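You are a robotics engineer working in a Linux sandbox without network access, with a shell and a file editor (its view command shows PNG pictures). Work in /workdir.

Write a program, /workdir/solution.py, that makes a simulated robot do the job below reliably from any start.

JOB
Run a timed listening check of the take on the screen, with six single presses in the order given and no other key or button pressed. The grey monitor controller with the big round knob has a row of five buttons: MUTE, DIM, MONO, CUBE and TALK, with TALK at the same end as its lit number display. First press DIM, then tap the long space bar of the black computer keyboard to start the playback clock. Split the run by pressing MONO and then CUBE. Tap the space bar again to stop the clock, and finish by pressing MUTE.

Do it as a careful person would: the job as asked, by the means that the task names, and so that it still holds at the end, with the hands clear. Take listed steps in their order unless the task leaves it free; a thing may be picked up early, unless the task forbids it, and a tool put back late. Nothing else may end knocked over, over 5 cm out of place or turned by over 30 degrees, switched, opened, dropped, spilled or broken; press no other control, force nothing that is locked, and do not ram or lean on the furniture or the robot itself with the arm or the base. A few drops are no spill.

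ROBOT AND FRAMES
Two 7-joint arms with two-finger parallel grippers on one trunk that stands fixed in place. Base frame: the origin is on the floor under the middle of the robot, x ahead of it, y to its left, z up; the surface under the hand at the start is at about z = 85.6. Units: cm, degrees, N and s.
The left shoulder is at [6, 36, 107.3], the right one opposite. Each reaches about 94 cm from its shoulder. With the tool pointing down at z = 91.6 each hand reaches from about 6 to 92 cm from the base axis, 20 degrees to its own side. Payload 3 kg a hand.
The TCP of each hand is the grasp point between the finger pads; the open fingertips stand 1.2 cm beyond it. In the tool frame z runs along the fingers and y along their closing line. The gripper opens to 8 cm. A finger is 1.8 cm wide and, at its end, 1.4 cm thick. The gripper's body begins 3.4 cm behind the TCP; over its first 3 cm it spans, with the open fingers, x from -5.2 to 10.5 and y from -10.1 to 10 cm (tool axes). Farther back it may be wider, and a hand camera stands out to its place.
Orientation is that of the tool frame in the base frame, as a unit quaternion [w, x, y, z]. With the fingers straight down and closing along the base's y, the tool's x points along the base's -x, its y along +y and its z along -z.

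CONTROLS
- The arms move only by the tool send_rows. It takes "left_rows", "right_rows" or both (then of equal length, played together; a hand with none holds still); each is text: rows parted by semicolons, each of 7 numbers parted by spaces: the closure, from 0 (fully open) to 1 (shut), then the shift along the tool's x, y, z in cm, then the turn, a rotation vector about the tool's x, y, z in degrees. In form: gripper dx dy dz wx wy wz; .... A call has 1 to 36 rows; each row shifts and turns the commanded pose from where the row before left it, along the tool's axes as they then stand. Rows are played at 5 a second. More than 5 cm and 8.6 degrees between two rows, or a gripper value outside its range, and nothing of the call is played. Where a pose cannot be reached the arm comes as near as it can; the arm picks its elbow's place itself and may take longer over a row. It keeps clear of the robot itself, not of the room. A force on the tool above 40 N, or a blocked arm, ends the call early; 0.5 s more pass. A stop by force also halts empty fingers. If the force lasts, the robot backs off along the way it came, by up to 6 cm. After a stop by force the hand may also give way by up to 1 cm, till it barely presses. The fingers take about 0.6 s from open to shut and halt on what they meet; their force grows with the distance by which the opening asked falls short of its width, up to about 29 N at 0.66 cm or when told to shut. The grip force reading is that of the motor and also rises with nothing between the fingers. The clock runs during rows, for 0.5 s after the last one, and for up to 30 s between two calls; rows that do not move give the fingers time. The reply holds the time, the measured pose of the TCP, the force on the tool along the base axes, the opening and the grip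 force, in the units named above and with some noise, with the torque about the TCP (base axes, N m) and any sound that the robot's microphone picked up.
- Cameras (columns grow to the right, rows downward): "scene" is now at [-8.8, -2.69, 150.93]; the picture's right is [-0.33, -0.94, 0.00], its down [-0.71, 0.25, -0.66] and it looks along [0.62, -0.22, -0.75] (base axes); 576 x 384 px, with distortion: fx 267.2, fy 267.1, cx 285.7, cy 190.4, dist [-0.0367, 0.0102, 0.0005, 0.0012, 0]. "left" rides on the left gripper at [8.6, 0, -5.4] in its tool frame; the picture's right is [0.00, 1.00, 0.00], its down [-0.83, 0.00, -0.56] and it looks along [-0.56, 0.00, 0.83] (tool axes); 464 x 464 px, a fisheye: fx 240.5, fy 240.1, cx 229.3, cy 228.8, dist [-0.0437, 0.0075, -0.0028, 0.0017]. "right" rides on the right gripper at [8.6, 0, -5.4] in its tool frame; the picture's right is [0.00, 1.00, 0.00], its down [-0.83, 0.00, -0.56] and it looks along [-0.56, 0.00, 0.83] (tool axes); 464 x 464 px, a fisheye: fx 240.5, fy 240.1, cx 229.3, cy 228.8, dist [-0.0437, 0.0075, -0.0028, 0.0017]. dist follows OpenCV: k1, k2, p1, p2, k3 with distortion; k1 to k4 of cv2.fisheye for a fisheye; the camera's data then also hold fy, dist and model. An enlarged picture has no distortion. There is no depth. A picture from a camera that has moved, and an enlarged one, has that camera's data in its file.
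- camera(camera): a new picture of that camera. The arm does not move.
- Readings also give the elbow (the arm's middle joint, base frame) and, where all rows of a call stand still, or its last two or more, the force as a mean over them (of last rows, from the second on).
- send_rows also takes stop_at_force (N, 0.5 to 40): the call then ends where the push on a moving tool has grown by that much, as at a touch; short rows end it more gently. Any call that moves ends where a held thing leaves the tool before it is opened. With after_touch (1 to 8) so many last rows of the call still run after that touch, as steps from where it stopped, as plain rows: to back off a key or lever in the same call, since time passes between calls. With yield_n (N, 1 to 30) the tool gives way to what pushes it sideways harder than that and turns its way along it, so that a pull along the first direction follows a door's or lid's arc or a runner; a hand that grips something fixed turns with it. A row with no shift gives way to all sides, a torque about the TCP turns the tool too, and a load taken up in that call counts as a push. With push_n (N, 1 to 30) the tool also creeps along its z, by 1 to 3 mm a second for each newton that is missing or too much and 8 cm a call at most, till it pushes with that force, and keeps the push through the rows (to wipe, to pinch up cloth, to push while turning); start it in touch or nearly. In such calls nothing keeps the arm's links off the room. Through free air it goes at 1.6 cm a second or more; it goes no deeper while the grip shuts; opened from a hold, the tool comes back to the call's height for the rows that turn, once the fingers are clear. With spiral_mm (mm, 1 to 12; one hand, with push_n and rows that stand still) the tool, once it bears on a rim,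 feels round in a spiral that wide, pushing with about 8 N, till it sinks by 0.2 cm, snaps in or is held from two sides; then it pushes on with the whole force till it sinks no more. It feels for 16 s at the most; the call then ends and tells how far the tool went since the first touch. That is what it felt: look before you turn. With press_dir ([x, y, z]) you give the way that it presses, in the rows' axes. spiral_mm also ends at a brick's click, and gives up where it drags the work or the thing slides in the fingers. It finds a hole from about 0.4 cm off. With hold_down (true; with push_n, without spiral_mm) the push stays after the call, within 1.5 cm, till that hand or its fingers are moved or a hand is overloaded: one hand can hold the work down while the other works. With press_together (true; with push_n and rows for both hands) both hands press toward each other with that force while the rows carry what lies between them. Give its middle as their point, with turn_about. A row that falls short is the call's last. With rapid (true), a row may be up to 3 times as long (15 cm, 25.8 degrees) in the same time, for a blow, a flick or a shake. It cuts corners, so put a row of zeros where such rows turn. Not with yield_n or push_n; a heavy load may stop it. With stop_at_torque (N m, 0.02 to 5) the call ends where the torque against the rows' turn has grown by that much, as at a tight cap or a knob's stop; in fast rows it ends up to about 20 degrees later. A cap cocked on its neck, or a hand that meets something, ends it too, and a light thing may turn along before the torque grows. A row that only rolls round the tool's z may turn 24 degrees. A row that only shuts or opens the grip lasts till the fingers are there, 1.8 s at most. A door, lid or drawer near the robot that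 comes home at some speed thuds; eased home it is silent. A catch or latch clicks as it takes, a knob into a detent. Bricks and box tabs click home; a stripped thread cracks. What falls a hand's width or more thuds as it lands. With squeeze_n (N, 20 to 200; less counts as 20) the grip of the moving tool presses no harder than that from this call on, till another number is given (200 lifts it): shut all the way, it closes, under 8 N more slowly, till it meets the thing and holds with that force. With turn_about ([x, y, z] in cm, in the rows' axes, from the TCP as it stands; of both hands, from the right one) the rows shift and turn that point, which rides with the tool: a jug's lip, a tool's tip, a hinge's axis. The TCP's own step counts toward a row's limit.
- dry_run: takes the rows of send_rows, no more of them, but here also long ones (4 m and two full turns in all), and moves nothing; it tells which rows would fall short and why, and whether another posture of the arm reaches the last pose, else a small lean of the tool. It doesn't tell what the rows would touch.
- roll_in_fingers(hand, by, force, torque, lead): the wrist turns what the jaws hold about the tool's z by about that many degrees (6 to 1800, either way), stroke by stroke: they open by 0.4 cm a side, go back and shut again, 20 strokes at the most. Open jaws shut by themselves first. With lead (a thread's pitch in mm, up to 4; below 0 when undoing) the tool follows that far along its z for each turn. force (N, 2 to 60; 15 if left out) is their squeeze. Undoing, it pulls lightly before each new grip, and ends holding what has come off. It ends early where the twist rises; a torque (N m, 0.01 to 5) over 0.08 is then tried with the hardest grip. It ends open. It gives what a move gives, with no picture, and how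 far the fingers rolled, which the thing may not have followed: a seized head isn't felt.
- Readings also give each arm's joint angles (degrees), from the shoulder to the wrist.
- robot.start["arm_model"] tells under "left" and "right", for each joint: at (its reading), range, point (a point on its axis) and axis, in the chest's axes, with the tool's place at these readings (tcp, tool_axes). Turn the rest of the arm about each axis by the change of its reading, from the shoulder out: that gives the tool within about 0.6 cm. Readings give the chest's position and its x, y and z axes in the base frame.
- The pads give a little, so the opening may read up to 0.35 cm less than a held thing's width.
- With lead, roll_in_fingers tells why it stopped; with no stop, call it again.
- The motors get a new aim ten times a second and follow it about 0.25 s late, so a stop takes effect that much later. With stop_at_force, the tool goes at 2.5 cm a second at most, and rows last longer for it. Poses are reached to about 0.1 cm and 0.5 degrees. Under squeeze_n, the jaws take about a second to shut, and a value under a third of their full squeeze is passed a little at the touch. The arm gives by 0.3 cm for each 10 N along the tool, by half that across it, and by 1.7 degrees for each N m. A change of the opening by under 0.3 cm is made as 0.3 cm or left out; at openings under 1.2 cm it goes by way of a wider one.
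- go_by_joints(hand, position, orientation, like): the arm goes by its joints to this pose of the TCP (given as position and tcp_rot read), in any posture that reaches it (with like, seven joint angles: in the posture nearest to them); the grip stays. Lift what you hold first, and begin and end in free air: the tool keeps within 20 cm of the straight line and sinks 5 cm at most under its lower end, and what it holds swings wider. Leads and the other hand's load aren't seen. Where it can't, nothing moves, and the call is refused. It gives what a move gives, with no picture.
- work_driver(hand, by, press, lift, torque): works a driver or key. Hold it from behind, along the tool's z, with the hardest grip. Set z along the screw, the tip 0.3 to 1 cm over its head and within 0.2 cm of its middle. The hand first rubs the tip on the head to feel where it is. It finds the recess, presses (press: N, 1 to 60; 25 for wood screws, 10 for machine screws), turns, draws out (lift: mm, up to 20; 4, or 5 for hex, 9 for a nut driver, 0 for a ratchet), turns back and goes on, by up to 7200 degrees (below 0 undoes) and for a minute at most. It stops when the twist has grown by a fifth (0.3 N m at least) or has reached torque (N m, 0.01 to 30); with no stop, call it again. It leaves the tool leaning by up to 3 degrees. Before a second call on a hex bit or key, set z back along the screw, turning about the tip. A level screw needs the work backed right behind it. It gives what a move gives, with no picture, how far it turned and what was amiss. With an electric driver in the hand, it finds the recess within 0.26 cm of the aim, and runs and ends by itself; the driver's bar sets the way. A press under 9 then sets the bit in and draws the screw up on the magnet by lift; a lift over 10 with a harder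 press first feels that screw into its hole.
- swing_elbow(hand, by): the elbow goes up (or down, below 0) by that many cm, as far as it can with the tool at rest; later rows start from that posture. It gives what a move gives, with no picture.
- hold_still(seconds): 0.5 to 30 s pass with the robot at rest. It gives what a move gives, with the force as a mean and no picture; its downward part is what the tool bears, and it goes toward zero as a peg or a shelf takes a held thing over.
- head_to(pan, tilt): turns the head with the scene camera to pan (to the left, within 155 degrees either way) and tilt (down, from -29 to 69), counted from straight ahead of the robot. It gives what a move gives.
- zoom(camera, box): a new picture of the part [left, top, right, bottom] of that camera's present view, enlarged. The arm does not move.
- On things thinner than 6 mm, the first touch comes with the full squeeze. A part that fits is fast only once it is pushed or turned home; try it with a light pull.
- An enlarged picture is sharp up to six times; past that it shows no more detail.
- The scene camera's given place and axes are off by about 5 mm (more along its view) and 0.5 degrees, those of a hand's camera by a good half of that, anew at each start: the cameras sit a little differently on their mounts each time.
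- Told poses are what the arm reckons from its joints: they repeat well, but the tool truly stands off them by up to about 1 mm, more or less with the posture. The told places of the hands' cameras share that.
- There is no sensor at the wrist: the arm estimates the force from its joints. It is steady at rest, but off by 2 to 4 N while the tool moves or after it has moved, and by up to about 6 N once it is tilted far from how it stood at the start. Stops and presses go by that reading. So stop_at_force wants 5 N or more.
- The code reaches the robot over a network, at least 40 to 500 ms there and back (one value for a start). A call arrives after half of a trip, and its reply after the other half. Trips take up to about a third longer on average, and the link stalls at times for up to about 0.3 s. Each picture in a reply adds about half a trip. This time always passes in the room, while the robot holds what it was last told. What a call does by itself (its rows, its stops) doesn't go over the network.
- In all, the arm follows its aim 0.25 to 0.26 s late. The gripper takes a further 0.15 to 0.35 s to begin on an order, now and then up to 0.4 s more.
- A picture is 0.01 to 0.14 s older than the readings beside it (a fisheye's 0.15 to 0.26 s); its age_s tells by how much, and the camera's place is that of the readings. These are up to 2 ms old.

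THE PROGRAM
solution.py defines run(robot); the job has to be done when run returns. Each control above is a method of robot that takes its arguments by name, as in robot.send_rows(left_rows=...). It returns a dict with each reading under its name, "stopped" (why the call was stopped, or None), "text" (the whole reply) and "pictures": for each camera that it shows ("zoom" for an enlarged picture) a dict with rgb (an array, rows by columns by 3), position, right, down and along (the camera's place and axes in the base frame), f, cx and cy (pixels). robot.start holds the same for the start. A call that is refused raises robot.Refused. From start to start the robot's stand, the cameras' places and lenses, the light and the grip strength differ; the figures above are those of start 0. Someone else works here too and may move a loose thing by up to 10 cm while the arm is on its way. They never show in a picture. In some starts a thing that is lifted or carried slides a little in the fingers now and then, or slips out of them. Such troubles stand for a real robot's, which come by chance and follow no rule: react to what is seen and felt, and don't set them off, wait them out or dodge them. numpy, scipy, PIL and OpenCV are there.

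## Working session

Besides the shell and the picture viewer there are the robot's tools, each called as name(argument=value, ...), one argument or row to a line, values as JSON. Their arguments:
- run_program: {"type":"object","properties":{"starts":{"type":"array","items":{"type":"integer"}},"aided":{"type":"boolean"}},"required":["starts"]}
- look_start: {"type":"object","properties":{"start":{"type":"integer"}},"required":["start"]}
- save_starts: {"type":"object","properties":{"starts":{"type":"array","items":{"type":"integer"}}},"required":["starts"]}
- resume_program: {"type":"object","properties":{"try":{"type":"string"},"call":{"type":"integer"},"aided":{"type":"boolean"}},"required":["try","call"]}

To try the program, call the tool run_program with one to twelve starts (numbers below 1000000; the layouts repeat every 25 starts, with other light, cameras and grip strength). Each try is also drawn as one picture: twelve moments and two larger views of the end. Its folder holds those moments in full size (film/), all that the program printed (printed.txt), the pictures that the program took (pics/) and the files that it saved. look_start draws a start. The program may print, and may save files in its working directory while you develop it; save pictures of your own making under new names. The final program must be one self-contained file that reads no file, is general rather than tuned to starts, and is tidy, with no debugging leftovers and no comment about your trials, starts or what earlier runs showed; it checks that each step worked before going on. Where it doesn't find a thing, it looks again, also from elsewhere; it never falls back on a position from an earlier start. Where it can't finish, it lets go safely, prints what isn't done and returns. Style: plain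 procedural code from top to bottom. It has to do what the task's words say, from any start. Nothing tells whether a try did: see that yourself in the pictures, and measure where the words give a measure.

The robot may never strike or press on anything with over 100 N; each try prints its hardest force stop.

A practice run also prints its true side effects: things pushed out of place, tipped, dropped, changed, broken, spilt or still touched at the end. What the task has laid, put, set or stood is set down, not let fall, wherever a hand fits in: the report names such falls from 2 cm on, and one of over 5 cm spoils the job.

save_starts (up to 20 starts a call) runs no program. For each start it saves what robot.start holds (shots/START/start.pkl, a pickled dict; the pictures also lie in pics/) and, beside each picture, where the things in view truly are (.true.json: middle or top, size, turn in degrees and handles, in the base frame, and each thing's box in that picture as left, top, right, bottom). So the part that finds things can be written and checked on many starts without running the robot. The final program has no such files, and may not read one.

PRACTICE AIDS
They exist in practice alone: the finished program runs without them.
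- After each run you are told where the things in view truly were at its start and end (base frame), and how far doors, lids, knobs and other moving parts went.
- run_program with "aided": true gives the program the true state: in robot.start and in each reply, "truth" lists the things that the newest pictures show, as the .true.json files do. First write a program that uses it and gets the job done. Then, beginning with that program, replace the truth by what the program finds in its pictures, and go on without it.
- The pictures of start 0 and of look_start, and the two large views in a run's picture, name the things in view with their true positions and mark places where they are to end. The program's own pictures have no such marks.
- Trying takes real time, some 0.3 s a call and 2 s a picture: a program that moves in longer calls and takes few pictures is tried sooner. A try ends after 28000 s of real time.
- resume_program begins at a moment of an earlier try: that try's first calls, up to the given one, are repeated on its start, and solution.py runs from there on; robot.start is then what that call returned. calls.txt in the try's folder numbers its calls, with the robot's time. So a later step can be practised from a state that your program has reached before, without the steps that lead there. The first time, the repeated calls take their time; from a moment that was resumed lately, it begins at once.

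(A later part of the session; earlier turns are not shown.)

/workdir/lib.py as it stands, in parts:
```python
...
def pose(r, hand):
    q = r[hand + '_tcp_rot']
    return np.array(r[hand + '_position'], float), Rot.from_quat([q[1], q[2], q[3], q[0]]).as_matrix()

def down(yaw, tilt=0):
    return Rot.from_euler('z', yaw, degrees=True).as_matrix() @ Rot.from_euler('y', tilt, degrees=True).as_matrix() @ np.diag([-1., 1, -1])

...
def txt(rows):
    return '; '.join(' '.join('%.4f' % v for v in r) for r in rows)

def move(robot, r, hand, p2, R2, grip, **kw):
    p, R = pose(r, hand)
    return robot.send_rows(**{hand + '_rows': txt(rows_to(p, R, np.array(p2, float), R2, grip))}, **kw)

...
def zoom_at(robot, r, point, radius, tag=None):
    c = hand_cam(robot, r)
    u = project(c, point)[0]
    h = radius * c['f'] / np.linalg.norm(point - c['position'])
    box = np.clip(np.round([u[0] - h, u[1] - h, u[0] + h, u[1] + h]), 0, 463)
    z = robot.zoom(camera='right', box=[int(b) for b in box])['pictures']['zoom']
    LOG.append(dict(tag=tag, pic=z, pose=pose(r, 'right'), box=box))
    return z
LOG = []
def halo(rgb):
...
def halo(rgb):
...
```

```bash
cd /workdir; cat > body.py <<'E'
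def lampval(robot, r, lamp):
    LOG.clear()
    return halo(zoom_at(robot, r, lamp, 0.5, 'lamp')['rgb']) > 1.17

def run(robot):
    rng = np.random.default_rng(int(robot.start['left_position'][0] * 100))
    r = robot.start
    T = {t['name']: t for t in r['truth']}
    g = 0.65
    r = move(robot, r, 'left', [38, 48, 116], down(0), 0)
    R = Rot.from_euler('y', -10.4, degrees=True).as_matrix() @ down(90)
    top = np.array(T['dim button']['handles'][0])
    r = move(robot, r, 'right', top + [0, 0, 12], R, g)
    tip = np.array([0, -(r['right_grip_width'] / 2 + 0.5), 1.2])
    goal = top - R @ (tip + [0, 0, 0.5])
    lamp = top + [1.8, 0, 0]
    r = move(robot, r, 'right', goal - R[:, 2] * 2, R, g)
    r = move(robot, r, 'right', goal, R, g)
    v = lampval(robot, r, lamp)
    D = lambda d: [g, 0, 0, d, 0, 0, 0]
    now = lambda r: [t['now'] for t in r['truth'] if t['name'] == 'dim button'][0]
    off = np.zeros(3); z = 0.54; depths = []
    for i in range(150):
        r = robot.send_rows(right_rows=txt([D(0.2)] * 2 + [D(z - 0.4)]))
        h, s, d = r.get('heard'), r['stopped'], now(r)
        new = np.round(rng.uniform(-1, 1, 3) * [0.2, 0.1, 0], 2)
        r = robot.send_rows(right_rows=txt([D(-z), [g, *(new - off), 0, 0, 0]]))
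        if s: r = move(robot, r, 'right', goal + R @ new, R, g)
        depths.append(d)
        z = round(z + 0.3 * (0.035 - d), 2)
        if h or s:
            v1 = lampval(robot, r, lamp)
            print(i, d, h, bool(s), 'toggled', v1 != v)
            v = v1
        off = new
    print(np.percentile(depths, [5, 25, 50, 75, 95]))
    r = robot.send_rows(right_rows=txt([D(0.2)] * 2 + [D(z - 0.4 + 0.13)]))
    out = []
    for back in [0.06, 0.08, 0.1, 0.12, 0.14, 0.16] * 4:
        r = robot.send_rows(right_rows=txt([D(-back)])); d = now(r)
        r = robot.send_rows(right_rows=txt([D(back)]))
        out.append((d, now(r), r.get('heard')))
    print(sorted(out, key=lambda o: o[0]))
    r = move(robot, r, 'right', goal, R, g)
E
cat lib.py body.py > solution.py
```

```text
(no output)
```

run_program(
  starts=[1],
  aided=true,
)

```text
start 1: the program ran to its end; ended at 439 s after 363 calls; force stops 0; side effects: none; picture: runs/013_start1/film.png
truly, at the start (base frame, cm): dim button middle [41.7, 11.3, 89.4], slid to -0.0 (shut 0.0, open 0.2); Space key middle [58.7, -19.0, 87.3], slid to -0.0 (shut 0.0, open 0.3); mono button middle [41.7, 8.9, 89.4], slid to -0.0 (shut 0.0, open 0.2); cube button middle [41.7, 6.5, 89.4], slid to -0.0 (shut 0.0, open 0.2); mute button middle [41.7, 13.7, 89.4], slid to -0.0 (shut 0.0, open 0.2); upper equaliser input knob middle [79.5, -10.5, 109.4], turned to 0.0 degrees (shut -135.0, open 135.0); upper equaliser gain knob middle [79.5, -18.7, 109.5], turned to -68.0 degrees (shut -135.0, open 135.0); upper equaliser phase button middle [80.2, -15.2, 108.8], slid to -0.0 (shut 0.0, open 0.2); upper equaliser line button middle [80.2, -13.5, 108.8], slid to -0.0 (shut 0.0, open 0.2); upper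 equaliser low knob middle [79.5, -22.7, 109.4], turned to 0.0 degrees (shut -135.0, open 135.0); lower equaliser input knob middle [79.5, -10.5, 105.2], turned to -68.0 degrees (shut -135.0, open 135.0); lower equaliser gain knob middle [79.5, -18.7, 105.1], turned to 0.0 degrees (shut -135.0, open 135.0); lower equaliser phase button middle [80.2, -15.2, 104.6], slid to -0.0 (shut 0.0, open 0.2); lower equaliser low knob middle [79.5, -22.7, 105.1], turned to 68.0 degrees (shut -135.0, open 135.0); upper equaliser mid knob middle [79.5, -26.7, 109.4], turned to 0.0 degrees (shut -135.0, open 135.0); main volume knob middle [47.9, 9.3, 91.2], turned to -68.0 degrees (shut -135.0, open 135.0)
truly, at the end (base frame, cm): dim button middle [41.7, 11.3, 89.4], slid to -0.0 (shut 0.0, open 0.2); Space key middle [58.7, -19.0, 87.3], slid to -0.0 (shut 0.0, open 0.3); mono button middle [41.7, 8.9, 89.4], slid to -0.0 (shut 0.0, open 0.2); cube button middle [41.7, 6.5, 89.4], slid to -0.0 (shut 0.0, open 0.2); mute button middle [41.7, 13.7, 89.4], slid to -0.0 (shut 0.0, open 0.2); talk button middle [41.7, 4.1, 89.4], slid to -0.0 (shut 0.0, open 0.2); monitor controller middle [47.1, 8.9, 88.5], turned -90.0 degrees; main volume knob middle [47.8, 9.3, 91.2], turned to -68.0 degrees (shut -135.0, open 135.0); pick tin middle [47.5, 24.5, 86.7], turned -90.0 degrees; Ctrl key middle [58.4, -7.3, 87.3], slid to -0.0 (shut 0.0, open 0.3); Fn key middle [58.4, -9.6, 87.3], slid to -0.0 (shut 0.0, open 0.3); Shift key middle [60.3, -8.1, 87.3], slid to -0.0 (shut 0.0, open 0.3); valve stand middle [56.5, 35.0, 87.0], turned -86.0 degrees; Caps key middle [62.1, -7.6, 87.3], slid to -0.0 (shut 0.0, open 0.3); Alt key middle [58.5, -12.0, 87.3], slid to -0.0 (shut 0.0, open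 0.3); Z key middle [60.4, -11.2, 87.3], slid to -0.0 (shut 0.0, open 0.3)
truly, parts that move: dim button slides from 0 (shut) to 2 (open) mm: -0 at the start, -0 to 1.9 on the way, -0 at the end; Space key slides from 0 (shut) to 3 (open) mm: -0 at the start, -0 to -0 on the way, -0 at the end; mono button slides from 0 (shut) to 2 (open) mm: -0 at the start, -0 to -0 on the way, -0 at the end; cube button slides from 0 (shut) to 2 (open) mm: -0 at the start, -0 to -0 on the way, -0 at the end; mute button slides from 0 (shut) to 2 (open) mm: -0 at the start, -0 to -0 on the way, -0 at the end; upper equaliser input knob turns from -135 (shut) to 135 (open) degrees: 0 at the start, 0 to 0 on the way, 0 at the end; upper equaliser gain knob turns from -135 (shut) to 135 (open) degrees: -68 at the start, -68 to -68 on the way, -68 at the end; upper equaliser phase button slides from 0 (shut) to 2 (open) mm: -0 at the start, -0 to -0 on the way, -0 at the end
40 0.05 click False toggled True
45 0.09 click False toggled False
57 0.09 click False toggled True
78 0.04 click False toggled True
87 0.03 click False toggled True
103 0.03 click False toggled True
107 0.06 click False toggled True
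135 0.06 click False toggled True
[0.01 0.02 0.03 0.05 0.07]
[(0.02, 0.16, 'click'), (0.02, 0.18, 'click'), (0.03, 0.17, None), (0.05, 0.18, None), (0.06, 0.18, None), (0.06, 0.13, None), (0.07, 0.13, None), (0.07, 0.19, None), (0.08, 0.16, None), (0.08, 0.15, None), (0.09, 0.13, None), (0.09, 0.13, None), (0.1, 0.14, None), (0.1, 0.14, None), (0.11, 0.15, None), (0.11, 0.15, None), (0.11, 0.14, None), (0.11, 0.15, None), (0.11, 0.14, None), (0.12, 0.15, None), (0.12, 0.15, None), (0.13, 0.16, None), (0.14, 0.14, None), (0.14, 0.14, None)]
```

```bash
cd /workdir; cat > exp.py <<'E'
def lampval(robot, r, lamp):
    LOG.clear()
    return halo(zoom_at(robot, r, lamp, 0.5, 'lamp')['rgb']) > 1.17

def run(robot):
    rng = np.random.default_rng(int(robot.start['left_position'][0] * 100))
    r = robot.start
    T = {t['name']: t for t in r['truth']}
    r = move(robot, r, 'left', [38, 48, 116], down(0), 0)
    Rp = Rot.from_euler('y', -10.4, degrees=True).as_matrix() @ down(90)
    n = Rp[:, 2]
    top = np.array(T['dim button']['handles'][0])
    r = move(robot, r, 'right', top + [0, 0, 12], Rp, 0.65)
    for name, g, a, b, shift, steps, N in VARIANTS:
        R = Rp @ Rot.from_euler('xy', [a, b], degrees=True).as_matrix()
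        r = move(robot, r, 'right', top + [0, 0, 8], R, g)
        zoom_at(robot, r, top, 5)
        r = robot.hold_still(seconds=0.5)
        top = np.array([t for t in r['truth'] if t['name'] == 'dim button'][0]['handles'][0])
        lamp = top + [1.8, 0, 0]
        w = r['right_grip_width']
        C = np.array([[x, y, 1.2] for x in (-.9, .9) for y in (-w / 2, -w / 2 - 1.4)])
        d = C @ (R.T @ n)
        tip = C[d > d.max() - 0.01].mean(0)
        goal = top - R @ tip + Rp @ [*shift, 0]
        r = move(robot, r, 'right', goal - 2 * n, R, g)
        v = lampval(robot, r, lamp)
        odd = stops = lost = total = 0
        per = 33 // len(steps)
        for i in range(N):
            ok = True
            for c in range(2):
                p, _ = pose(r, 'right')
                way = [p, goal + n * (steps[-1] - 0.6)]
                for k in range(per):
                    o = Rp @ (rng.uniform(-1, 1, 3) * [0.15, 0.15, 0.03])
                    way += [goal + o + n * s for s in steps]
                way += [goal - 2 * n] * 2
                q = np.round(np.array(way) @ R, 2)
                r = robot.send_rows(right_rows=txt([[g, *s, 0, 0, 0] for s in np.diff(q, axis=0)]))
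                if r['stopped']:
                    stops += 1; ok = False
                    r = move(robot, r, 'right', goal - 2 * n, R, g)
                elif (r.get('heard') or '').count('click') != per:
                    lost += 1
                    if lost == 1: print(r.get('heard'))
            v2 = lampval(robot, r, lamp)
            odd += ok and v2 != v
            total += 2 * per * ok
            v = v2
        print(name, 'odd', odd, 'stops', stops, 'presses', total, 'batches', N, 'clickcount off', lost)
E
cat > var.py <<'E'
S1 = [-0.3, -0.1, 0.1, 0.3, 0.3, -0.3]
S25 = [-0.7, -0.2, 0.3, 0.3, -0.2, -0.7]
S4 = [-1.2, -0.4, 0.4, 0.3, -0.5, -1.2]
VARIANTS = [
 ('flat 1', 0.65, 0, 0, (0, 0), S1, 15),
 ('flat 2.5', 0.65, 0, 0, (0, 0), S25, 15),
 ('flat 4', 0.65, 0, 0, (0, 0), S4, 15),
 ('flat plastic', 0.65, 0, 0, (0, 0.9), S1, 15),
 ('flat pad', 0.5, 0, 0, (0, -0.8), S1, 15),
 ('outer edge 10', 0.65, -10.4, 0, (0, 0), S1, 15),
 ('outer edge 4', 0.65, -4, 0, (0, 0), S1, 15),
 ('face on edge 10', 0.65, -10.4, 0, (0, -0.85), S1, 15),
 ('outer corner', 0.65, -10.4, 10, (0, 0), S1, 15),
 ('outer corner -20', 0.65, -10.4, -20, (0, 0), S1, 15),
]
E
cat lib.py var.py exp.py > solution.py
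```

```text
(no output)
```

run_program(
  starts=[1,2],
  aided=true,
)

```text
start 1: the program ran to its end; ended at 2301 s after 513 calls; force stops 11, the hardest at 40 N; side effects: none; picture: runs/014_start1/film.png
truly, at the start (base frame, cm): dim button middle [41.7, 11.3, 89.4], slid to -0.0 (shut 0.0, open 0.2); Space key middle [58.7, -19.0, 87.3], slid to -0.0 (shut 0.0, open 0.3); mono button middle [41.7, 8.9, 89.4], slid to -0.0 (shut 0.0, open 0.2); cube button middle [41.7, 6.5, 89.4], slid to -0.0 (shut 0.0, open 0.2); mute button middle [41.7, 13.7, 89.4], slid to -0.0 (shut 0.0, open 0.2); upper equaliser input knob middle [79.5, -10.5, 109.4], turned to 0.0 degrees (shut -135.0, open 135.0); upper equaliser gain knob middle [79.5, -18.7, 109.5], turned to -68.0 degrees (shut -135.0, open 135.0); upper equaliser phase button middle [80.2, -15.2, 108.8], slid to -0.0 (shut 0.0, open 0.2); upper equaliser line button middle [80.2, -13.5, 108.8], slid to -0.0 (shut 0.0, open 0.2); upper equaliser low knob middle [79.5, -22.7, 109.4], turned to 0.0 degrees (shut -135.0, open 135.0); lower equaliser input knob middle [79.5, -10.5, 105.2], turned to -68.0 degrees (shut -135.0, open 135.0); lower equaliser gain knob middle [79.5, -18.7, 105.1], turned to 0.0 degrees (shut -135.0, open 135.0); lower equaliser phase button middle [80.2, -15.2, 104.6], slid to -0.0 (shut 0.0, open 0.2); lower equaliser low knob middle [79.5, -22.7, 105.1], turned to 68.0 degrees (shut -135.0, open 135.0); upper equaliser mid knob middle [79.5, -26.7, 109.4], turned to 0.0 degrees (shut -135.0, open 135.0); main volume knob middle [47.9, 9.3, 91.2], turned to -68.0 degrees (shut -135.0, open 135.0)
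truly, at the end (base frame, cm): dim button middle [40.8, 10.9, 89.4], slid to -0.0 (shut 0.0, open 0.2); Space key middle [58.7, -19.0, 87.3], slid to -0.0 (shut 0.0, open 0.3); mono button middle [40.9, 8.5, 89.4], slid to -0.0 (shut 0.0, open 0.2); cube button middle [41.0, 6.2, 89.4], slid to -0.0 (shut 0.0, open 0.2); mute button middle [40.7, 13.3, 89.4], slid to -0.0 (shut 0.0, open 0.2); talk button middle [41.1, 3.8, 89.4], slid to -0.0 (shut 0.0, open 0.2); main volume knob middle [47.1, 9.2, 91.2], turned to -68.0 degrees (shut -135.0, open 135.0); monitor controller middle [46.4, 8.8, 88.5], turned -88.0 degrees; pick tin middle [47.5, 24.5, 86.7], turned -90.0 degrees; Ctrl key middle [58.4, -7.3, 87.3], slid to -0.0 (shut 0.0, open 0.3); Fn key middle [58.4, -9.6, 87.3], slid to -0.0 (shut 0.0, open 0.3); Shift key middle [60.3, -8.1, 87.3], slid to -0.0 (shut 0.0, open 0.3); valve stand middle [56.5, 35.0, 87.0], turned -86.0 degrees; guitar pick middle [44.0, 51.7, 85.7], turned 10.0 degrees; Caps key middle [62.1, -7.6, 87.3], slid to -0.0 (shut 0.0, open 0.3); Alt key middle [58.5, -12.0, 87.3], slid to -0.0 (shut 0.0, open 0.3)
truly, parts that move: dim button slides from 0 (shut) to 2 (open) mm: -0 at the start, -0 to 2 on the way, -0 at the end; Space key slides from 0 (shut) to 3 (open) mm: -0 at the start, -0 to -0 on the way, -0 at the end; mono button slides from 0 (shut) to 2 (open) mm: -0 at the start, -0 to -0 on the way, -0 at the end; cube button slides from 0 (shut) to 2 (open) mm: -0 at the start, -0 to -0 on the way, -0 at the end; mute button slides from 0 (shut) to 2 (open) mm: -0 at the start, -0 to -0 on the way, -0 at the end; upper equaliser input knob turns from -135 (shut) to 135 (open) degrees: 0 at the start, 0 to 0 on the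 way, 0 at the end; upper equaliser gain knob turns from -135 (shut) to 135 (open) degrees: -68 at the start, -68 to -68 on the way, -68 at the end; upper equaliser phase button slides from 0 (shut) to 2 (open) mm: -0 at the start, -0 to -0 on the way, -0 at the end
flat 1 odd 5 stops 0 presses 150 batches 15 clickcount off 0
flat 2.5 odd 4 stops 2 presses 130 batches 15 clickcount off 0
flat 4 odd 1 stops 9 presses 70 batches 15 clickcount off 0
flat plastic odd 2 stops 0 presses 150 batches 15 clickcount off 0
click, click
flat pad odd 5 stops 0 presses 150 batches 15 clickcount off 19
outer edge 10 odd 4 stops 0 presses 150 batches 15 clickcount off 0
outer edge 4 odd 2 stops 0 presses 150 batches 15 clickcount off 0
click, click, click, click
face on edge 10 odd 4 stops 0 presses 150 batches 15 clickcount off 3
outer corner odd 3 stops 0 presses 150 batches 15 clickcount off 0
click, click, click, click
outer corner -20 odd 1 stops 0 presses 150 batches 15 clickcount off 1

start 2: the program ran to its end; ended at 2231 s after 512 calls; force stops 10, the hardest at 40 N; side effects: none; picture: runs/014_start2/film.png
truly, at the start (base frame, cm): dim button middle [36.7, 11.3, 89.4], slid to -0.0 (shut 0.0, open 0.2); Space key middle [53.7, -19.0, 87.3], slid to -0.0 (shut 0.0, open 0.3); mono button middle [36.7, 8.9, 89.4], slid to -0.0 (shut 0.0, open 0.2); cube button middle [36.7, 6.5, 89.4], slid to -0.0 (shut 0.0, open 0.2); mute button middle [36.7, 13.7, 89.4], slid to -0.0 (shut 0.0, open 0.2); power sequencer valve button middle [75.2, 27.8, 108.8], slid to -0.0 (shut 0.0, open 0.2); power sequencer rack button middle [75.2, 29.9, 108.8], slid to -0.0 (shut 0.0, open 0.2); power sequencer amp button middle [75.2, 25.7, 108.8], slid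 to -0.0 (shut 0.0, open 0.2); power sequencer desk button middle [75.2, 32.0, 108.8], slid to -0.0 (shut 0.0, open 0.2); power sequencer main button middle [75.2, 34.1, 108.8], slid to -0.0 (shut 0.0, open 0.2); audio interface pad button middle [75.2, 33.0, 105.7], slid to -0.0 (shut 0.0, open 0.2); audio interface tone button middle [75.2, 34.7, 105.7], slid to -0.0 (shut 0.0, open 0.2); audio interface meter button middle [75.2, 33.0, 103.8], slid to -0.0 (shut 0.0, open 0.2); audio interface link button middle [75.2, 34.7, 103.8], slid to -0.0 (shut 0.0, open 0.2); audio interface gain knob middle [74.5, 37.4, 105.0], turned to 0.0 degrees (shut -135.0, open 135.0); upper preamp trim knob middle [74.5, 34.0, 100.3], turned to 0.0 degrees (shut -135.0, open 135.0)
truly, at the end (base frame, cm): dim button middle [35.8, 11.0, 89.4], slid to -0.0 (shut 0.0, open 0.2); Space key middle [53.7, -19.0, 87.3], slid to -0.0 (shut 0.0, open 0.3); mono button middle [35.9, 8.6, 89.4], slid to -0.0 (shut 0.0, open 0.2); cube button middle [36.0, 6.2, 89.4], slid to -0.0 (shut 0.0, open 0.2); mute button middle [35.7, 13.4, 89.4], slid to -0.0 (shut 0.0, open 0.2); talk button middle [36.1, 3.8, 89.4], slid to -0.0 (shut 0.0, open 0.2); main volume knob middle [42.0, 9.3, 91.2], turned to -68.0 degrees (shut -135.0, open 135.0); monitor controller middle [41.3, 8.9, 88.5], turned -88.0 degrees; pick tin middle [42.5, 24.5, 86.7], turned -90.0 degrees; Ctrl key middle [53.4, -7.2, 87.3], slid to -0.0 (shut 0.0, open 0.3); spare valve middle [51.3, 37.7, 91.7], turned -86.0 degrees; Fn key middle [53.4, -9.6, 87.3], slid to -0.0 (shut 0.0, open 0.3); Shift key middle [55.3, -8.1, 87.3], slid to -0.0 (shut 0.0, open 0.3); guitar pick middle [39.0, 51.7, 85.7], turned 10.0 degrees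; valve stand middle [51.5, 35.0, 87.0], turned -86.0 degrees; front valve middle [60.5, 49.3, 94.7], turned -90.0 degrees
truly, parts that move: dim button slides from 0 (shut) to 2 (open) mm: -0 at the start, -0 to 2 on the way, -0 at the end; Space key slides from 0 (shut) to 3 (open) mm: -0 at the start, -0 to -0 on the way, -0 at the end; mono button slides from 0 (shut) to 2 (open) mm: -0 at the start, -0 to -0 on the way, -0 at the end; cube button slides from 0 (shut) to 2 (open) mm: -0 at the start, -0 to -0 on the way, -0 at the end; mute button slides from 0 (shut) to 2 (open) mm: -0 at the start, -0 to -0 on the way, -0 at the end; power sequencer valve button slides from 0 (shut) to 2 (open) mm: -0 at the start, -0 to -0 on the way, -0 at the end; power sequencer rack button slides from 0 (shut) to 2 (open) mm: -0 at the start, -0 to -0 on the way, -0 at the end; power sequencer amp button slides from 0 (shut) to 2 (open) mm: -0 at the start, -0 to -0 on the way, -0 at the end
flat 1 odd 11 stops 0 presses 150 batches 15 clickcount off 0
flat 2.5 odd 5 stops 1 presses 140 batches 15 clickcount off 0
flat 4 odd 3 stops 6 presses 90 batches 15 clickcount off 0
flat plastic odd 3 stops 0 presses 150 batches 15 clickcount off 0
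click, click, click, click
flat pad odd 7 stops 3 presses 120 batches 15 clickcount off 16
outer edge 10 odd 1 stops 0 presses 150 batches 15 clickcount off 0
outer edge 4 odd 2 stops 0 presses 150 batches 15 clickcount off 0
click, click, click, click
face on edge 10 odd 7 stops 0 presses 150 batches 15 clickcount off 4
outer corner odd 0 stops 0 presses 150 batches 15 clickcount off 0
outer corner -20 odd 2 stops 0 presses 150 batches 15 clickcount off 0
```

```bash
cd /workdir; cat > exp.py <<'E'
def playing(robot):
    im = robot.zoom(camera='scene', box=[220, 100, 420, 230])['pictures']['zoom']['rgb']
    return int((im[60:100, 400:520].min(2) > 170).sum() < 300)

def run(robot):
    rng = np.random.default_rng(int(robot.start['left_position'][0] * 100))
    r = robot.start
    T = {t['name']: t for t in r['truth']}
    r = robot.head_to(pan=-10, tilt=10)
    n = np.array([0, 0, -1.])
    top = np.array(T['Space key']['handles'][0])
    g = 0.65; R = down(0)
    r = move(robot, r, 'right', top + [-0.4, 0, 6], R, g)
    zoom_at(robot, r, top, 5)
    r = move(robot, r, 'right', top + [-0.4, 0, 1.4], R, g)
    D = lambda d: [g, 0, 0, d, 0, 0, 0]
    now = lambda r: [t['now'] for t in r['truth'] if t['name'] == 'Space key']
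    out = []
    for d in [0.05] * 12 + [-0.05] * 2:
        r = robot.send_rows(right_rows=txt([D(d)]))
        out.append((now(r), r.get('heard'), r['right_wrist_force'][2]))
    print(out)
    for i in range(8):
        r = robot.hold_still(seconds=0.5)
        print(r['time_s'], r.get('heard'), playing(robot), end=' | ')
    out = []
    for back in [0.1, 0.2, 0.24, 0.28, 0.3, 0.32, 0.34] * 2:
        r = robot.send_rows(right_rows=txt([D(-back)])); d = now(r)
        r = robot.send_rows(right_rows=txt([D(back)]))
        out.append((d, r.get('heard')))
    print(sorted(out, key=lambda o: o[0]))
    r = move(robot, r, 'right', top + [-0.4, 0, 6], R, g)
    for name, g, a, b, shift, steps, N in VARIANTS:
        R = down(0) @ Rot.from_euler('xy', [a, b], degrees=True).as_matrix()
        r = move(robot, r, 'right', top + [0, 0, 8], R, g)
        r = robot.hold_still(seconds=0.5)
        w = r['right_grip_width']
        C = np.array([[x, y, 1.2] for x in (-.9, .9) for y in (-w / 2, -w / 2 - 1.4, w / 2, w / 2 + 1.4)])
        d = C @ (R.T @ n)
        tip = C[d > d.max() - 0.01].mean(0)
        goal = top - R @ tip + [*shift, 0]
        r = move(robot, r, 'right', goal - 2 * n, R, g)
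        v = playing(robot)
        odd = stops = lost = total = 0
        per = 33 // len(steps)
        for i in range(N):
            ok = True
            for c in range(2):
                p, _ = pose(r, 'right')
                way = [p, goal + n * (steps[-1] - 0.6)]
                for k in range(per):
                    o = rng.uniform(-1, 1, 3) * [0.1, 0.15, 0.03]
                    way += [goal + o + n * s for s in steps]
                way += [goal - 2 * n] * 2
                q = np.round(np.array(way) @ R, 2)
                r = robot.send_rows(right_rows=txt([[g, *s, 0, 0, 0] for s in np.diff(q, axis=0)]))
                if r['stopped']:
                    stops += 1; ok = False
                    r = move(robot, r, 'right', goal - 2 * n, R, g)
                elif (r.get('heard') or '').count('click') != per:
                    lost += 1
                    if lost == 1: print(r.get('heard'))
            v2 = playing(robot)
            odd += ok and v2 != v
            total += 2 * per * ok
            v = v2
        print(name, 'odd', odd, 'stops', stops, 'presses', total, 'batches', N, 'clickcount off', lost)
E
cat > var.py <<'E'
S1 = [-0.2, 0.0, 0.2, 0.4, 0.4, -0.3]
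VARIANTS = [
 ('flat two', 0.65, 0, 0, (-0.4, 0), S1, 30),
 ('outer edge', 0.65, -8, 0, (-0.4, 0), S1, 30),
 ('outer corner', 0.65, -8, 8, (0, 0), S1, 30),
]
E
cat lib.py var.py exp.py > solution.py
```

```text
(no output)
```

run_program(
  starts=[0],
  aided=true,
)

```text
start 0: the program ran to its end; ended at 1367 s after 346 calls; force stops 1, the hardest at 40 N; side effects: none; picture: runs/015_start0/film.png
truly, at the start (base frame, cm): dim button middle [36.7, 6.3, 89.4], slid to -0.0 (shut 0.0, open 0.2); Space key middle [53.7, -24.0, 87.3], slid to -0.0 (shut 0.0, open 0.3); mono button middle [36.7, 3.9, 89.4], slid to -0.0 (shut 0.0, open 0.2); cube button middle [36.7, 1.5, 89.4], slid to -0.0 (shut 0.0, open 0.2); mute button middle [36.7, 8.7, 89.4], slid to -0.0 (shut 0.0, open 0.2); upper equaliser input knob middle [74.5, -15.5, 109.4], turned to 0.0 degrees (shut -135.0, open 135.0); power sequencer amp button middle [75.2, 20.6, 108.8], slid to -0.0 (shut 0.0, open 0.2); power sequencer valve button middle [75.2, 22.7, 108.8], slid to -0.0 (shut 0.0, open 0.2); upper equaliser gain knob middle [74.5, -23.7, 109.5], turned to -68.0 degrees (shut -135.0, open 135.0); power sequencer rack button middle [75.2, 24.8, 108.8], slid to -0.0 (shut 0.0, open 0.2); upper equaliser line button middle [75.2, -18.5, 108.8], slid to -0.0 (shut 0.0, open 0.2); upper equaliser phase button middle [75.2, -20.2, 108.8], slid to -0.0 (shut 0.0, open 0.2); power sequencer desk button middle [75.2, 26.9, 108.8], slid to -0.0 (shut 0.0, open 0.2); lower equaliser input knob middle [74.5, -15.5, 105.2], turned to -68.0 degrees (shut -135.0, open 135.0); lower equaliser gain knob middle [74.5, -23.7, 105.1], turned to 0.0 degrees (shut -135.0,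 open 135.0); upper equaliser low knob middle [74.5, -27.7, 109.4], turned to 0.0 degrees (shut -135.0, open 135.0)
truly, at the end (base frame, cm): dim button middle [36.7, 6.3, 89.4], slid to -0.0 (shut 0.0, open 0.2); Space key middle [53.7, -24.0, 87.3], slid to -0.0 (shut 0.0, open 0.3); mono button middle [36.7, 3.9, 89.4], slid to -0.0 (shut 0.0, open 0.2); cube button middle [36.7, 1.5, 89.4], slid to -0.0 (shut 0.0, open 0.2); mute button middle [36.7, 8.7, 89.4], slid to -0.0 (shut 0.0, open 0.2); V key middle [55.5, -21.8, 87.3], slid to -0.0 (shut 0.0, open 0.3); C key middle [55.5, -20.0, 87.3], slid to -0.0 (shut 0.0, open 0.3); B key middle [55.6, -23.7, 87.3], slid to -0.0 (shut 0.0, open 0.3); X key middle [55.4, -18.1, 87.3], slid to -0.0 (shut 0.0, open 0.3); Alt key middle [53.5, -17.0, 87.3], slid to -0.0 (shut 0.0, open 0.3); F key middle [57.4, -20.9, 87.3], slid to -0.0 (shut 0.0, open 0.3); G key middle [57.4, -22.7, 87.3], slid to -0.0 (shut 0.0, open 0.3); D key middle [57.3, -19.0, 87.3], slid to -0.0 (shut 0.0, open 0.3); N key middle [55.6, -25.6, 87.3], slid to -0.0 (shut 0.0, open 0.3); H key middle [57.5, -24.6, 87.3], slid to -0.0 (shut 0.0, open 0.3); Z key middle [55.4, -16.2, 87.3], slid to -0.0 (shut 0.0, open 0.3)
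truly, parts that move: dim button slides from 0 (shut) to 2 (open) mm: -0 at the start, -0 to -0 on the way, -0 at the end; Space key slides from 0 (shut) to 3 (open) mm: -0 at the start, -0 to 3 on the way, -0 at the end; mono button slides from 0 (shut) to 2 (open) mm: -0 at the start, -0 to -0 on the way, -0 at the end; cube button slides from 0 (shut) to 2 (open) mm: -0 at the start, -0 to -0 on the way, -0 at the end; mute button slides from 0 (shut) to 2 (open) mm: -0 at the start, -0 to -0 on the way, -0 at the end; upper equaliser input knob turns from -135 (shut) to 135 (open) degrees: 0 at the start, 0 to 0 on the way, 0 at the end; power sequencer amp button slides from 0 (shut) to 2 (open) mm: -0 at the start, -0 to -0 on the way, -0 at the end; power sequencer valve button slides from 0 (shut) to 2 (open) mm: -0 at the start, -0 to -0 on the way, -0 at the end
[([-0.0], None, 1.4), ([-0.0], None, 1.3), ([0.02], None, 1.3), ([0.01], None, 1.3), ([0.1], None, 0.9), ([0.09], None, 0.9), ([0.18], 'click', 0.2), ([0.18], None, 0.2), ([0.26], None, 0.3), ([0.3], None, 2.2), ([0.3], None, 1.8), ([0.3], None, 3.0), ([0.3], None, 2.9), ([0.29], None, 1.1)]
16.7 None 1 | 18.0 None 1 | 19.2 None 1 | 20.5 None 1 | 21.8 None 1 | 23.0 None 1 | 24.3 None 1 | 25.6 None 1 | [([0.0], 'click'), ([0.01], 'click'), ([0.04], None), ([0.05], None), ([0.05], 'click'), ([0.05], 'click'), ([0.07], None), ([0.07], None), ([0.08], None), ([0.09], None), ([0.11], None), ([0.16], None), ([0.26], None), ([0.29], None)]
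flat two odd 2 stops 1 presses 290 batches 30 clickcount off 0
outer edge odd 17 stops 0 presses 300 batches 30 clickcount off 0
outer corner odd 11 stops 0 presses 300 batches 30 clickcount off 0
```

```bash
cd /workdir && ls && cat lib.py && cat mont.py showlog.py && cat var.py exp.py && ls runs | tail -30
```

```text
body.py
exp.py
lib.py
mont.py
ov.py
pics
runs
shots
showlog.py
solution.py
start0
var.py
import numpy as np, cv2, pickle
from scipy.spatial.transform import Rotation as Rot

def pose(r, hand):
    q = r[hand + '_tcp_rot']
    return np.array(r[hand + '_position'], float), Rot.from_quat([q[1], q[2], q[3], q[0]]).as_matrix()

def down(yaw, tilt=0):
    return Rot.from_euler('z', yaw, degrees=True).as_matrix() @ Rot.from_euler('y', tilt, degrees=True).as_matrix() @ np.diag([-1., 1, -1])

def rows_to(p, R, p2, R2, grip, step=4.0, turn=8.0):
    rv = Rot.from_matrix(R.T @ R2).as_rotvec()
    n = max(1, int(np.ceil(np.linalg.norm(p2 - p) / step)), int(np.ceil(np.degrees(np.linalg.norm(rv)) / turn)))
    out = []
    for i in range(n):
        Ri = R @ Rot.from_rotvec(rv * i / n).as_matrix()
        out.append([grip, *(Ri.T @ (p2 - p) / n), *np.degrees(rv / n)])
    return out

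def txt(rows):
    return '; '.join(' '.join('%.4f' % v for v in r) for r in rows)

def move(robot, r, hand, p2, R2, grip, **kw):
    p, R = pose(r, hand)
    return robot.send_rows(**{hand + '_rows': txt(rows_to(p, R, np.array(p2, float), R2, grip))}, **kw)

def project(cam, pts):
    d = (np.atleast_2d(pts) - cam['position']) @ np.array([cam['right'], cam['down'], cam['along']]).T
    xy = d[:, :2] / np.maximum(d[:, 2:], 1e-3)
    r = np.maximum(np.linalg.norm(xy, axis=1, keepdims=True), 1e-9)
    k = cam.get('dist')
    if cam.get('model') == 'fisheye':
        t = np.arctan(r)
        xy = xy / r * t * (1 + k[0] * t**2 + k[1] * t**4 + k[2] * t**6 + k[3] * t**8)
    elif k is not None:
        xy = xy * (1 + k[0] * r**2 + k[1] * r**4)
    return xy * [cam['f'], cam.get('fy', cam['f'])] + [cam['cx'], cam['cy']]

def hand_cam(robot, r):
    c = robot.start['pictures']['right']
    p0, R0 = pose(robot.start, 'right')
    p, R = pose(r, 'right')
    M = R @ R0.T
    return dict(c, position=p + M @ (c['position'] - p0), right=M @ c['right'], down=M @ c['down'], along=M @ c['along'])

def zoom_at(robot, r, point, radius, tag=None):
    c = hand_cam(robot, r)
    u = project(c, point)[0]
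    h = radius * c['f'] / np.linalg.norm(point - c['position'])
    box = np.clip(np.round([u[0] - h, u[1] - h, u[0] + h, u[1] + h]), 0, 463)
    z = robot.zoom(camera='right', box=[int(b) for b in box])['pictures']['zoom']
    LOG.append(dict(tag=tag, pic=z, pose=pose(r, 'right'), box=box))
    return z
LOG = []

def halo(rgb):
    im = rgb.astype(np.float32)
    g = cv2.GaussianBlur(im[..., 1], (0, 0), 3)
    c = g[110:354, 110:354]
    y, x = np.unravel_index(cv2.GaussianBlur(c, (0, 0), 8).argmax(), c.shape)
    n, lab = cv2.connectedComponents((g > (np.median(c) * 0.6 + c.max() * 0.4)).astype(np.uint8))
    d = cv2.distanceTransform((lab != lab[y + 110, x + 110]).astype(np.uint8), cv2.DIST_L2, 3)
    return im[..., 0][(d > 3) & (d < 9)].mean() / im[..., 0][(d > 25) & (d < 35)].mean()

def halo(rgb):
    im = cv2.GaussianBlur(rgb.astype(np.float32), (0, 0), 1.5)
    g = im[..., 1]
    k = np.zeros((91, 91), np.float32); cv2.circle(k, (45, 45), 45, 1, -1); cv2.circle(k, (45, 45), 36, 0, -1)
    ring = cv2.dilate(g, k.astype(np.uint8))
    s = (cv2.GaussianBlur(g, (0, 0), 7) - ring)[110:354, 110:354]
    y, x = np.array(np.unravel_index(s.argmax(), s.shape)) + 110
    p = im[y - 60:y + 61, x - 60:x + 61]
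    n, lab = cv2.connectedComponents((p[..., 1] > (np.median(p[..., 1]) * 0.6 + g[y, x] * 0.4)).astype(np.uint8))
    d = cv2.distanceTransform((lab != lab[60, 60]).astype(np.uint8), cv2.DIST_L2, 3)
    return np.median(p[..., 0][(d > 3) & (d < 8)]) / np.median(p[..., 0][(d > 18) & (d < 26)])
import sys
from PIL import Image, ImageDraw
out,cols=sys.argv[1],int(sys.argv[2])
ims=[Image.open(f).convert('RGB') for f in sys.argv[3:]]
w=max(i.size[0] for i in ims);h=max(i.size[1] for i in ims)
M=Image.new('RGB',(w*cols,h*((len(ims)+cols-1)//cols)))
for i,im in enumerate(ims):
    ImageDraw.Draw(im).text((3,3),sys.argv[3+i][-32:],fill='yellow')
    M.paste(im,(i%cols*w,i//cols*h))
M.save(out)
import sys,pickle,numpy as np
from PIL import Image, ImageDraw
out,cols,size,tags=sys.argv[1],int(sys.argv[2]),int(sys.argv[3]),sys.argv[4].split(',')
ims=[]
for run in sys.argv[5:]:
    for e in pickle.load(open(run+'/log.pkl','rb'))['log']:
        if e['tag'] in tags:
            im=Image.fromarray(e['pic']['rgb']); s=size/im.size[0]
            im=im.resize((size,int(im.size[1]*s)),Image.LANCZOS)
            ImageDraw.Draw(im).text((3,3),run[5:]+' '+e['tag'],fill='yellow'); ims.append(im)
w=max(i.size[0] for i in ims);h=max(i.size[1] for i in ims)
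M=Image.new('RGB',(w*cols,h*((len(ims)+cols-1)//cols)))
for i,im in enumerate(ims): M.paste(im,(i%cols*w,i//cols*h))
M.save(out)
S1 = [-0.2, 0.0, 0.2, 0.4, 0.4, -0.3]
VARIANTS = [
 ('flat two', 0.65, 0, 0, (-0.4, 0), S1, 30),
 ('outer edge', 0.65, -8, 0, (-0.4, 0), S1, 30),
 ('outer corner', 0.65, -8, 8, (0, 0), S1, 30),
]
def playing(robot):
    im = robot.zoom(camera='scene', box=[220, 100, 420, 230])['pictures']['zoom']['rgb']
    return int((im[60:100, 400:520].min(2) > 170).sum() < 300)

def run(robot):
    rng = np.random.default_rng(int(robot.start['left_position'][0] * 100))
    r = robot.start
    T = {t['name']: t for t in r['truth']}
    r = robot.head_to(pan=-10, tilt=10)
    n = np.array([0, 0, -1.])
    top = np.array(T['Space key']['handles'][0])
    g = 0.65; R = down(0)
    r = move(robot, r, 'right', top + [-0.4, 0, 6], R, g)
    zoom_at(robot, r, top, 5)
    r = move(robot, r, 'right', top + [-0.4, 0, 1.4], R, g)
    D = lambda d: [g, 0, 0, d, 0, 0, 0]
    now = lambda r: [t['now'] for t in r['truth'] if t['name'] == 'Space key']
    out = []
    for d in [0.05] * 12 + [-0.05] * 2:
        r = robot.send_rows(right_rows=txt([D(d)]))
        out.append((now(r), r.get('heard'), r['right_wrist_force'][2]))
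    print(out)
    for i in range(8):
        r = robot.hold_still(seconds=0.5)
        print(r['time_s'], r.get('heard'), playing(robot), end=' | ')
    out = []
    for back in [0.1, 0.2, 0.24, 0.28, 0.3, 0.32, 0.34] * 2:
        r = robot.send_rows(right_rows=txt([D(-back)])); d = now(r)
        r = robot.send_rows(right_rows=txt([D(back)]))
        out.append((d, r.get('heard')))
    print(sorted(out, key=lambda o: o[0]))
    r = move(robot, r, 'right', top + [-0.4, 0, 6], R, g)
    for name, g, a, b, shift, steps, N in VARIANTS:
        R = down(0) @ Rot.from_euler('xy', [a, b], degrees=True).as_matrix()
        r = move(robot, r, 'right', top + [0, 0, 8], R, g)
        r = robot.hold_still(seconds=0.5)
        w = r['right_grip_width']
        C = np.array([[x, y, 1.2] for x in (-.9, .9) for y in (-w / 2, -w / 2 - 1.4, w / 2, w / 2 + 1.4)])
        d = C @ (R.T @ n)
        tip = C[d > d.max() - 0.01].mean(0)
        goal = top - R @ tip + [*shift, 0]
        r = move(robot, r, 'right', goal - 2 * n, R, g)
        v = playing(robot)
        odd = stops = lost = total = 0
        per = 33 // len(steps)
        for i in range(N):
            ok = True
            for c in range(2):
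                p, _ = pose(r, 'right')
                way = [p, goal + n * (steps[-1] - 0.6)]
                for k in range(per):
                    o = rng.uniform(-1, 1, 3) * [0.1, 0.15, 0.03]
                    way += [goal + o + n * s for s in steps]
                way += [goal - 2 * n] * 2
                q = np.round(np.array(way) @ R, 2)
                r = robot.send_rows(right_rows=txt([[g, *s, 0, 0, 0] for s in np.diff(q, axis=0)]))
                if r['stopped']:
                    stops += 1; ok = False
                    r = move(robot, r, 'right', goal - 2 * n, R, g)
                elif (r.get('heard') or '').count('click') != per:
                    lost += 1
                    if lost == 1: print(r.get('heard'))
            v2 = playing(robot)
            odd += ok and v2 != v
            total += 2 * per * ok
            v = v2
        print(name, 'odd', odd, 'stops', stops, 'presses', total, 'batches', N, 'clickcount off', lost)
003_start0
004_start0
005_start0
006_start0
006_start1
007_start1
008_start1
009_start1
009_start2
009_start3
010_start1
010_start2
010_start3
011_start1
012_start1
013_start1
014_start1
014_start2
015_start0
```

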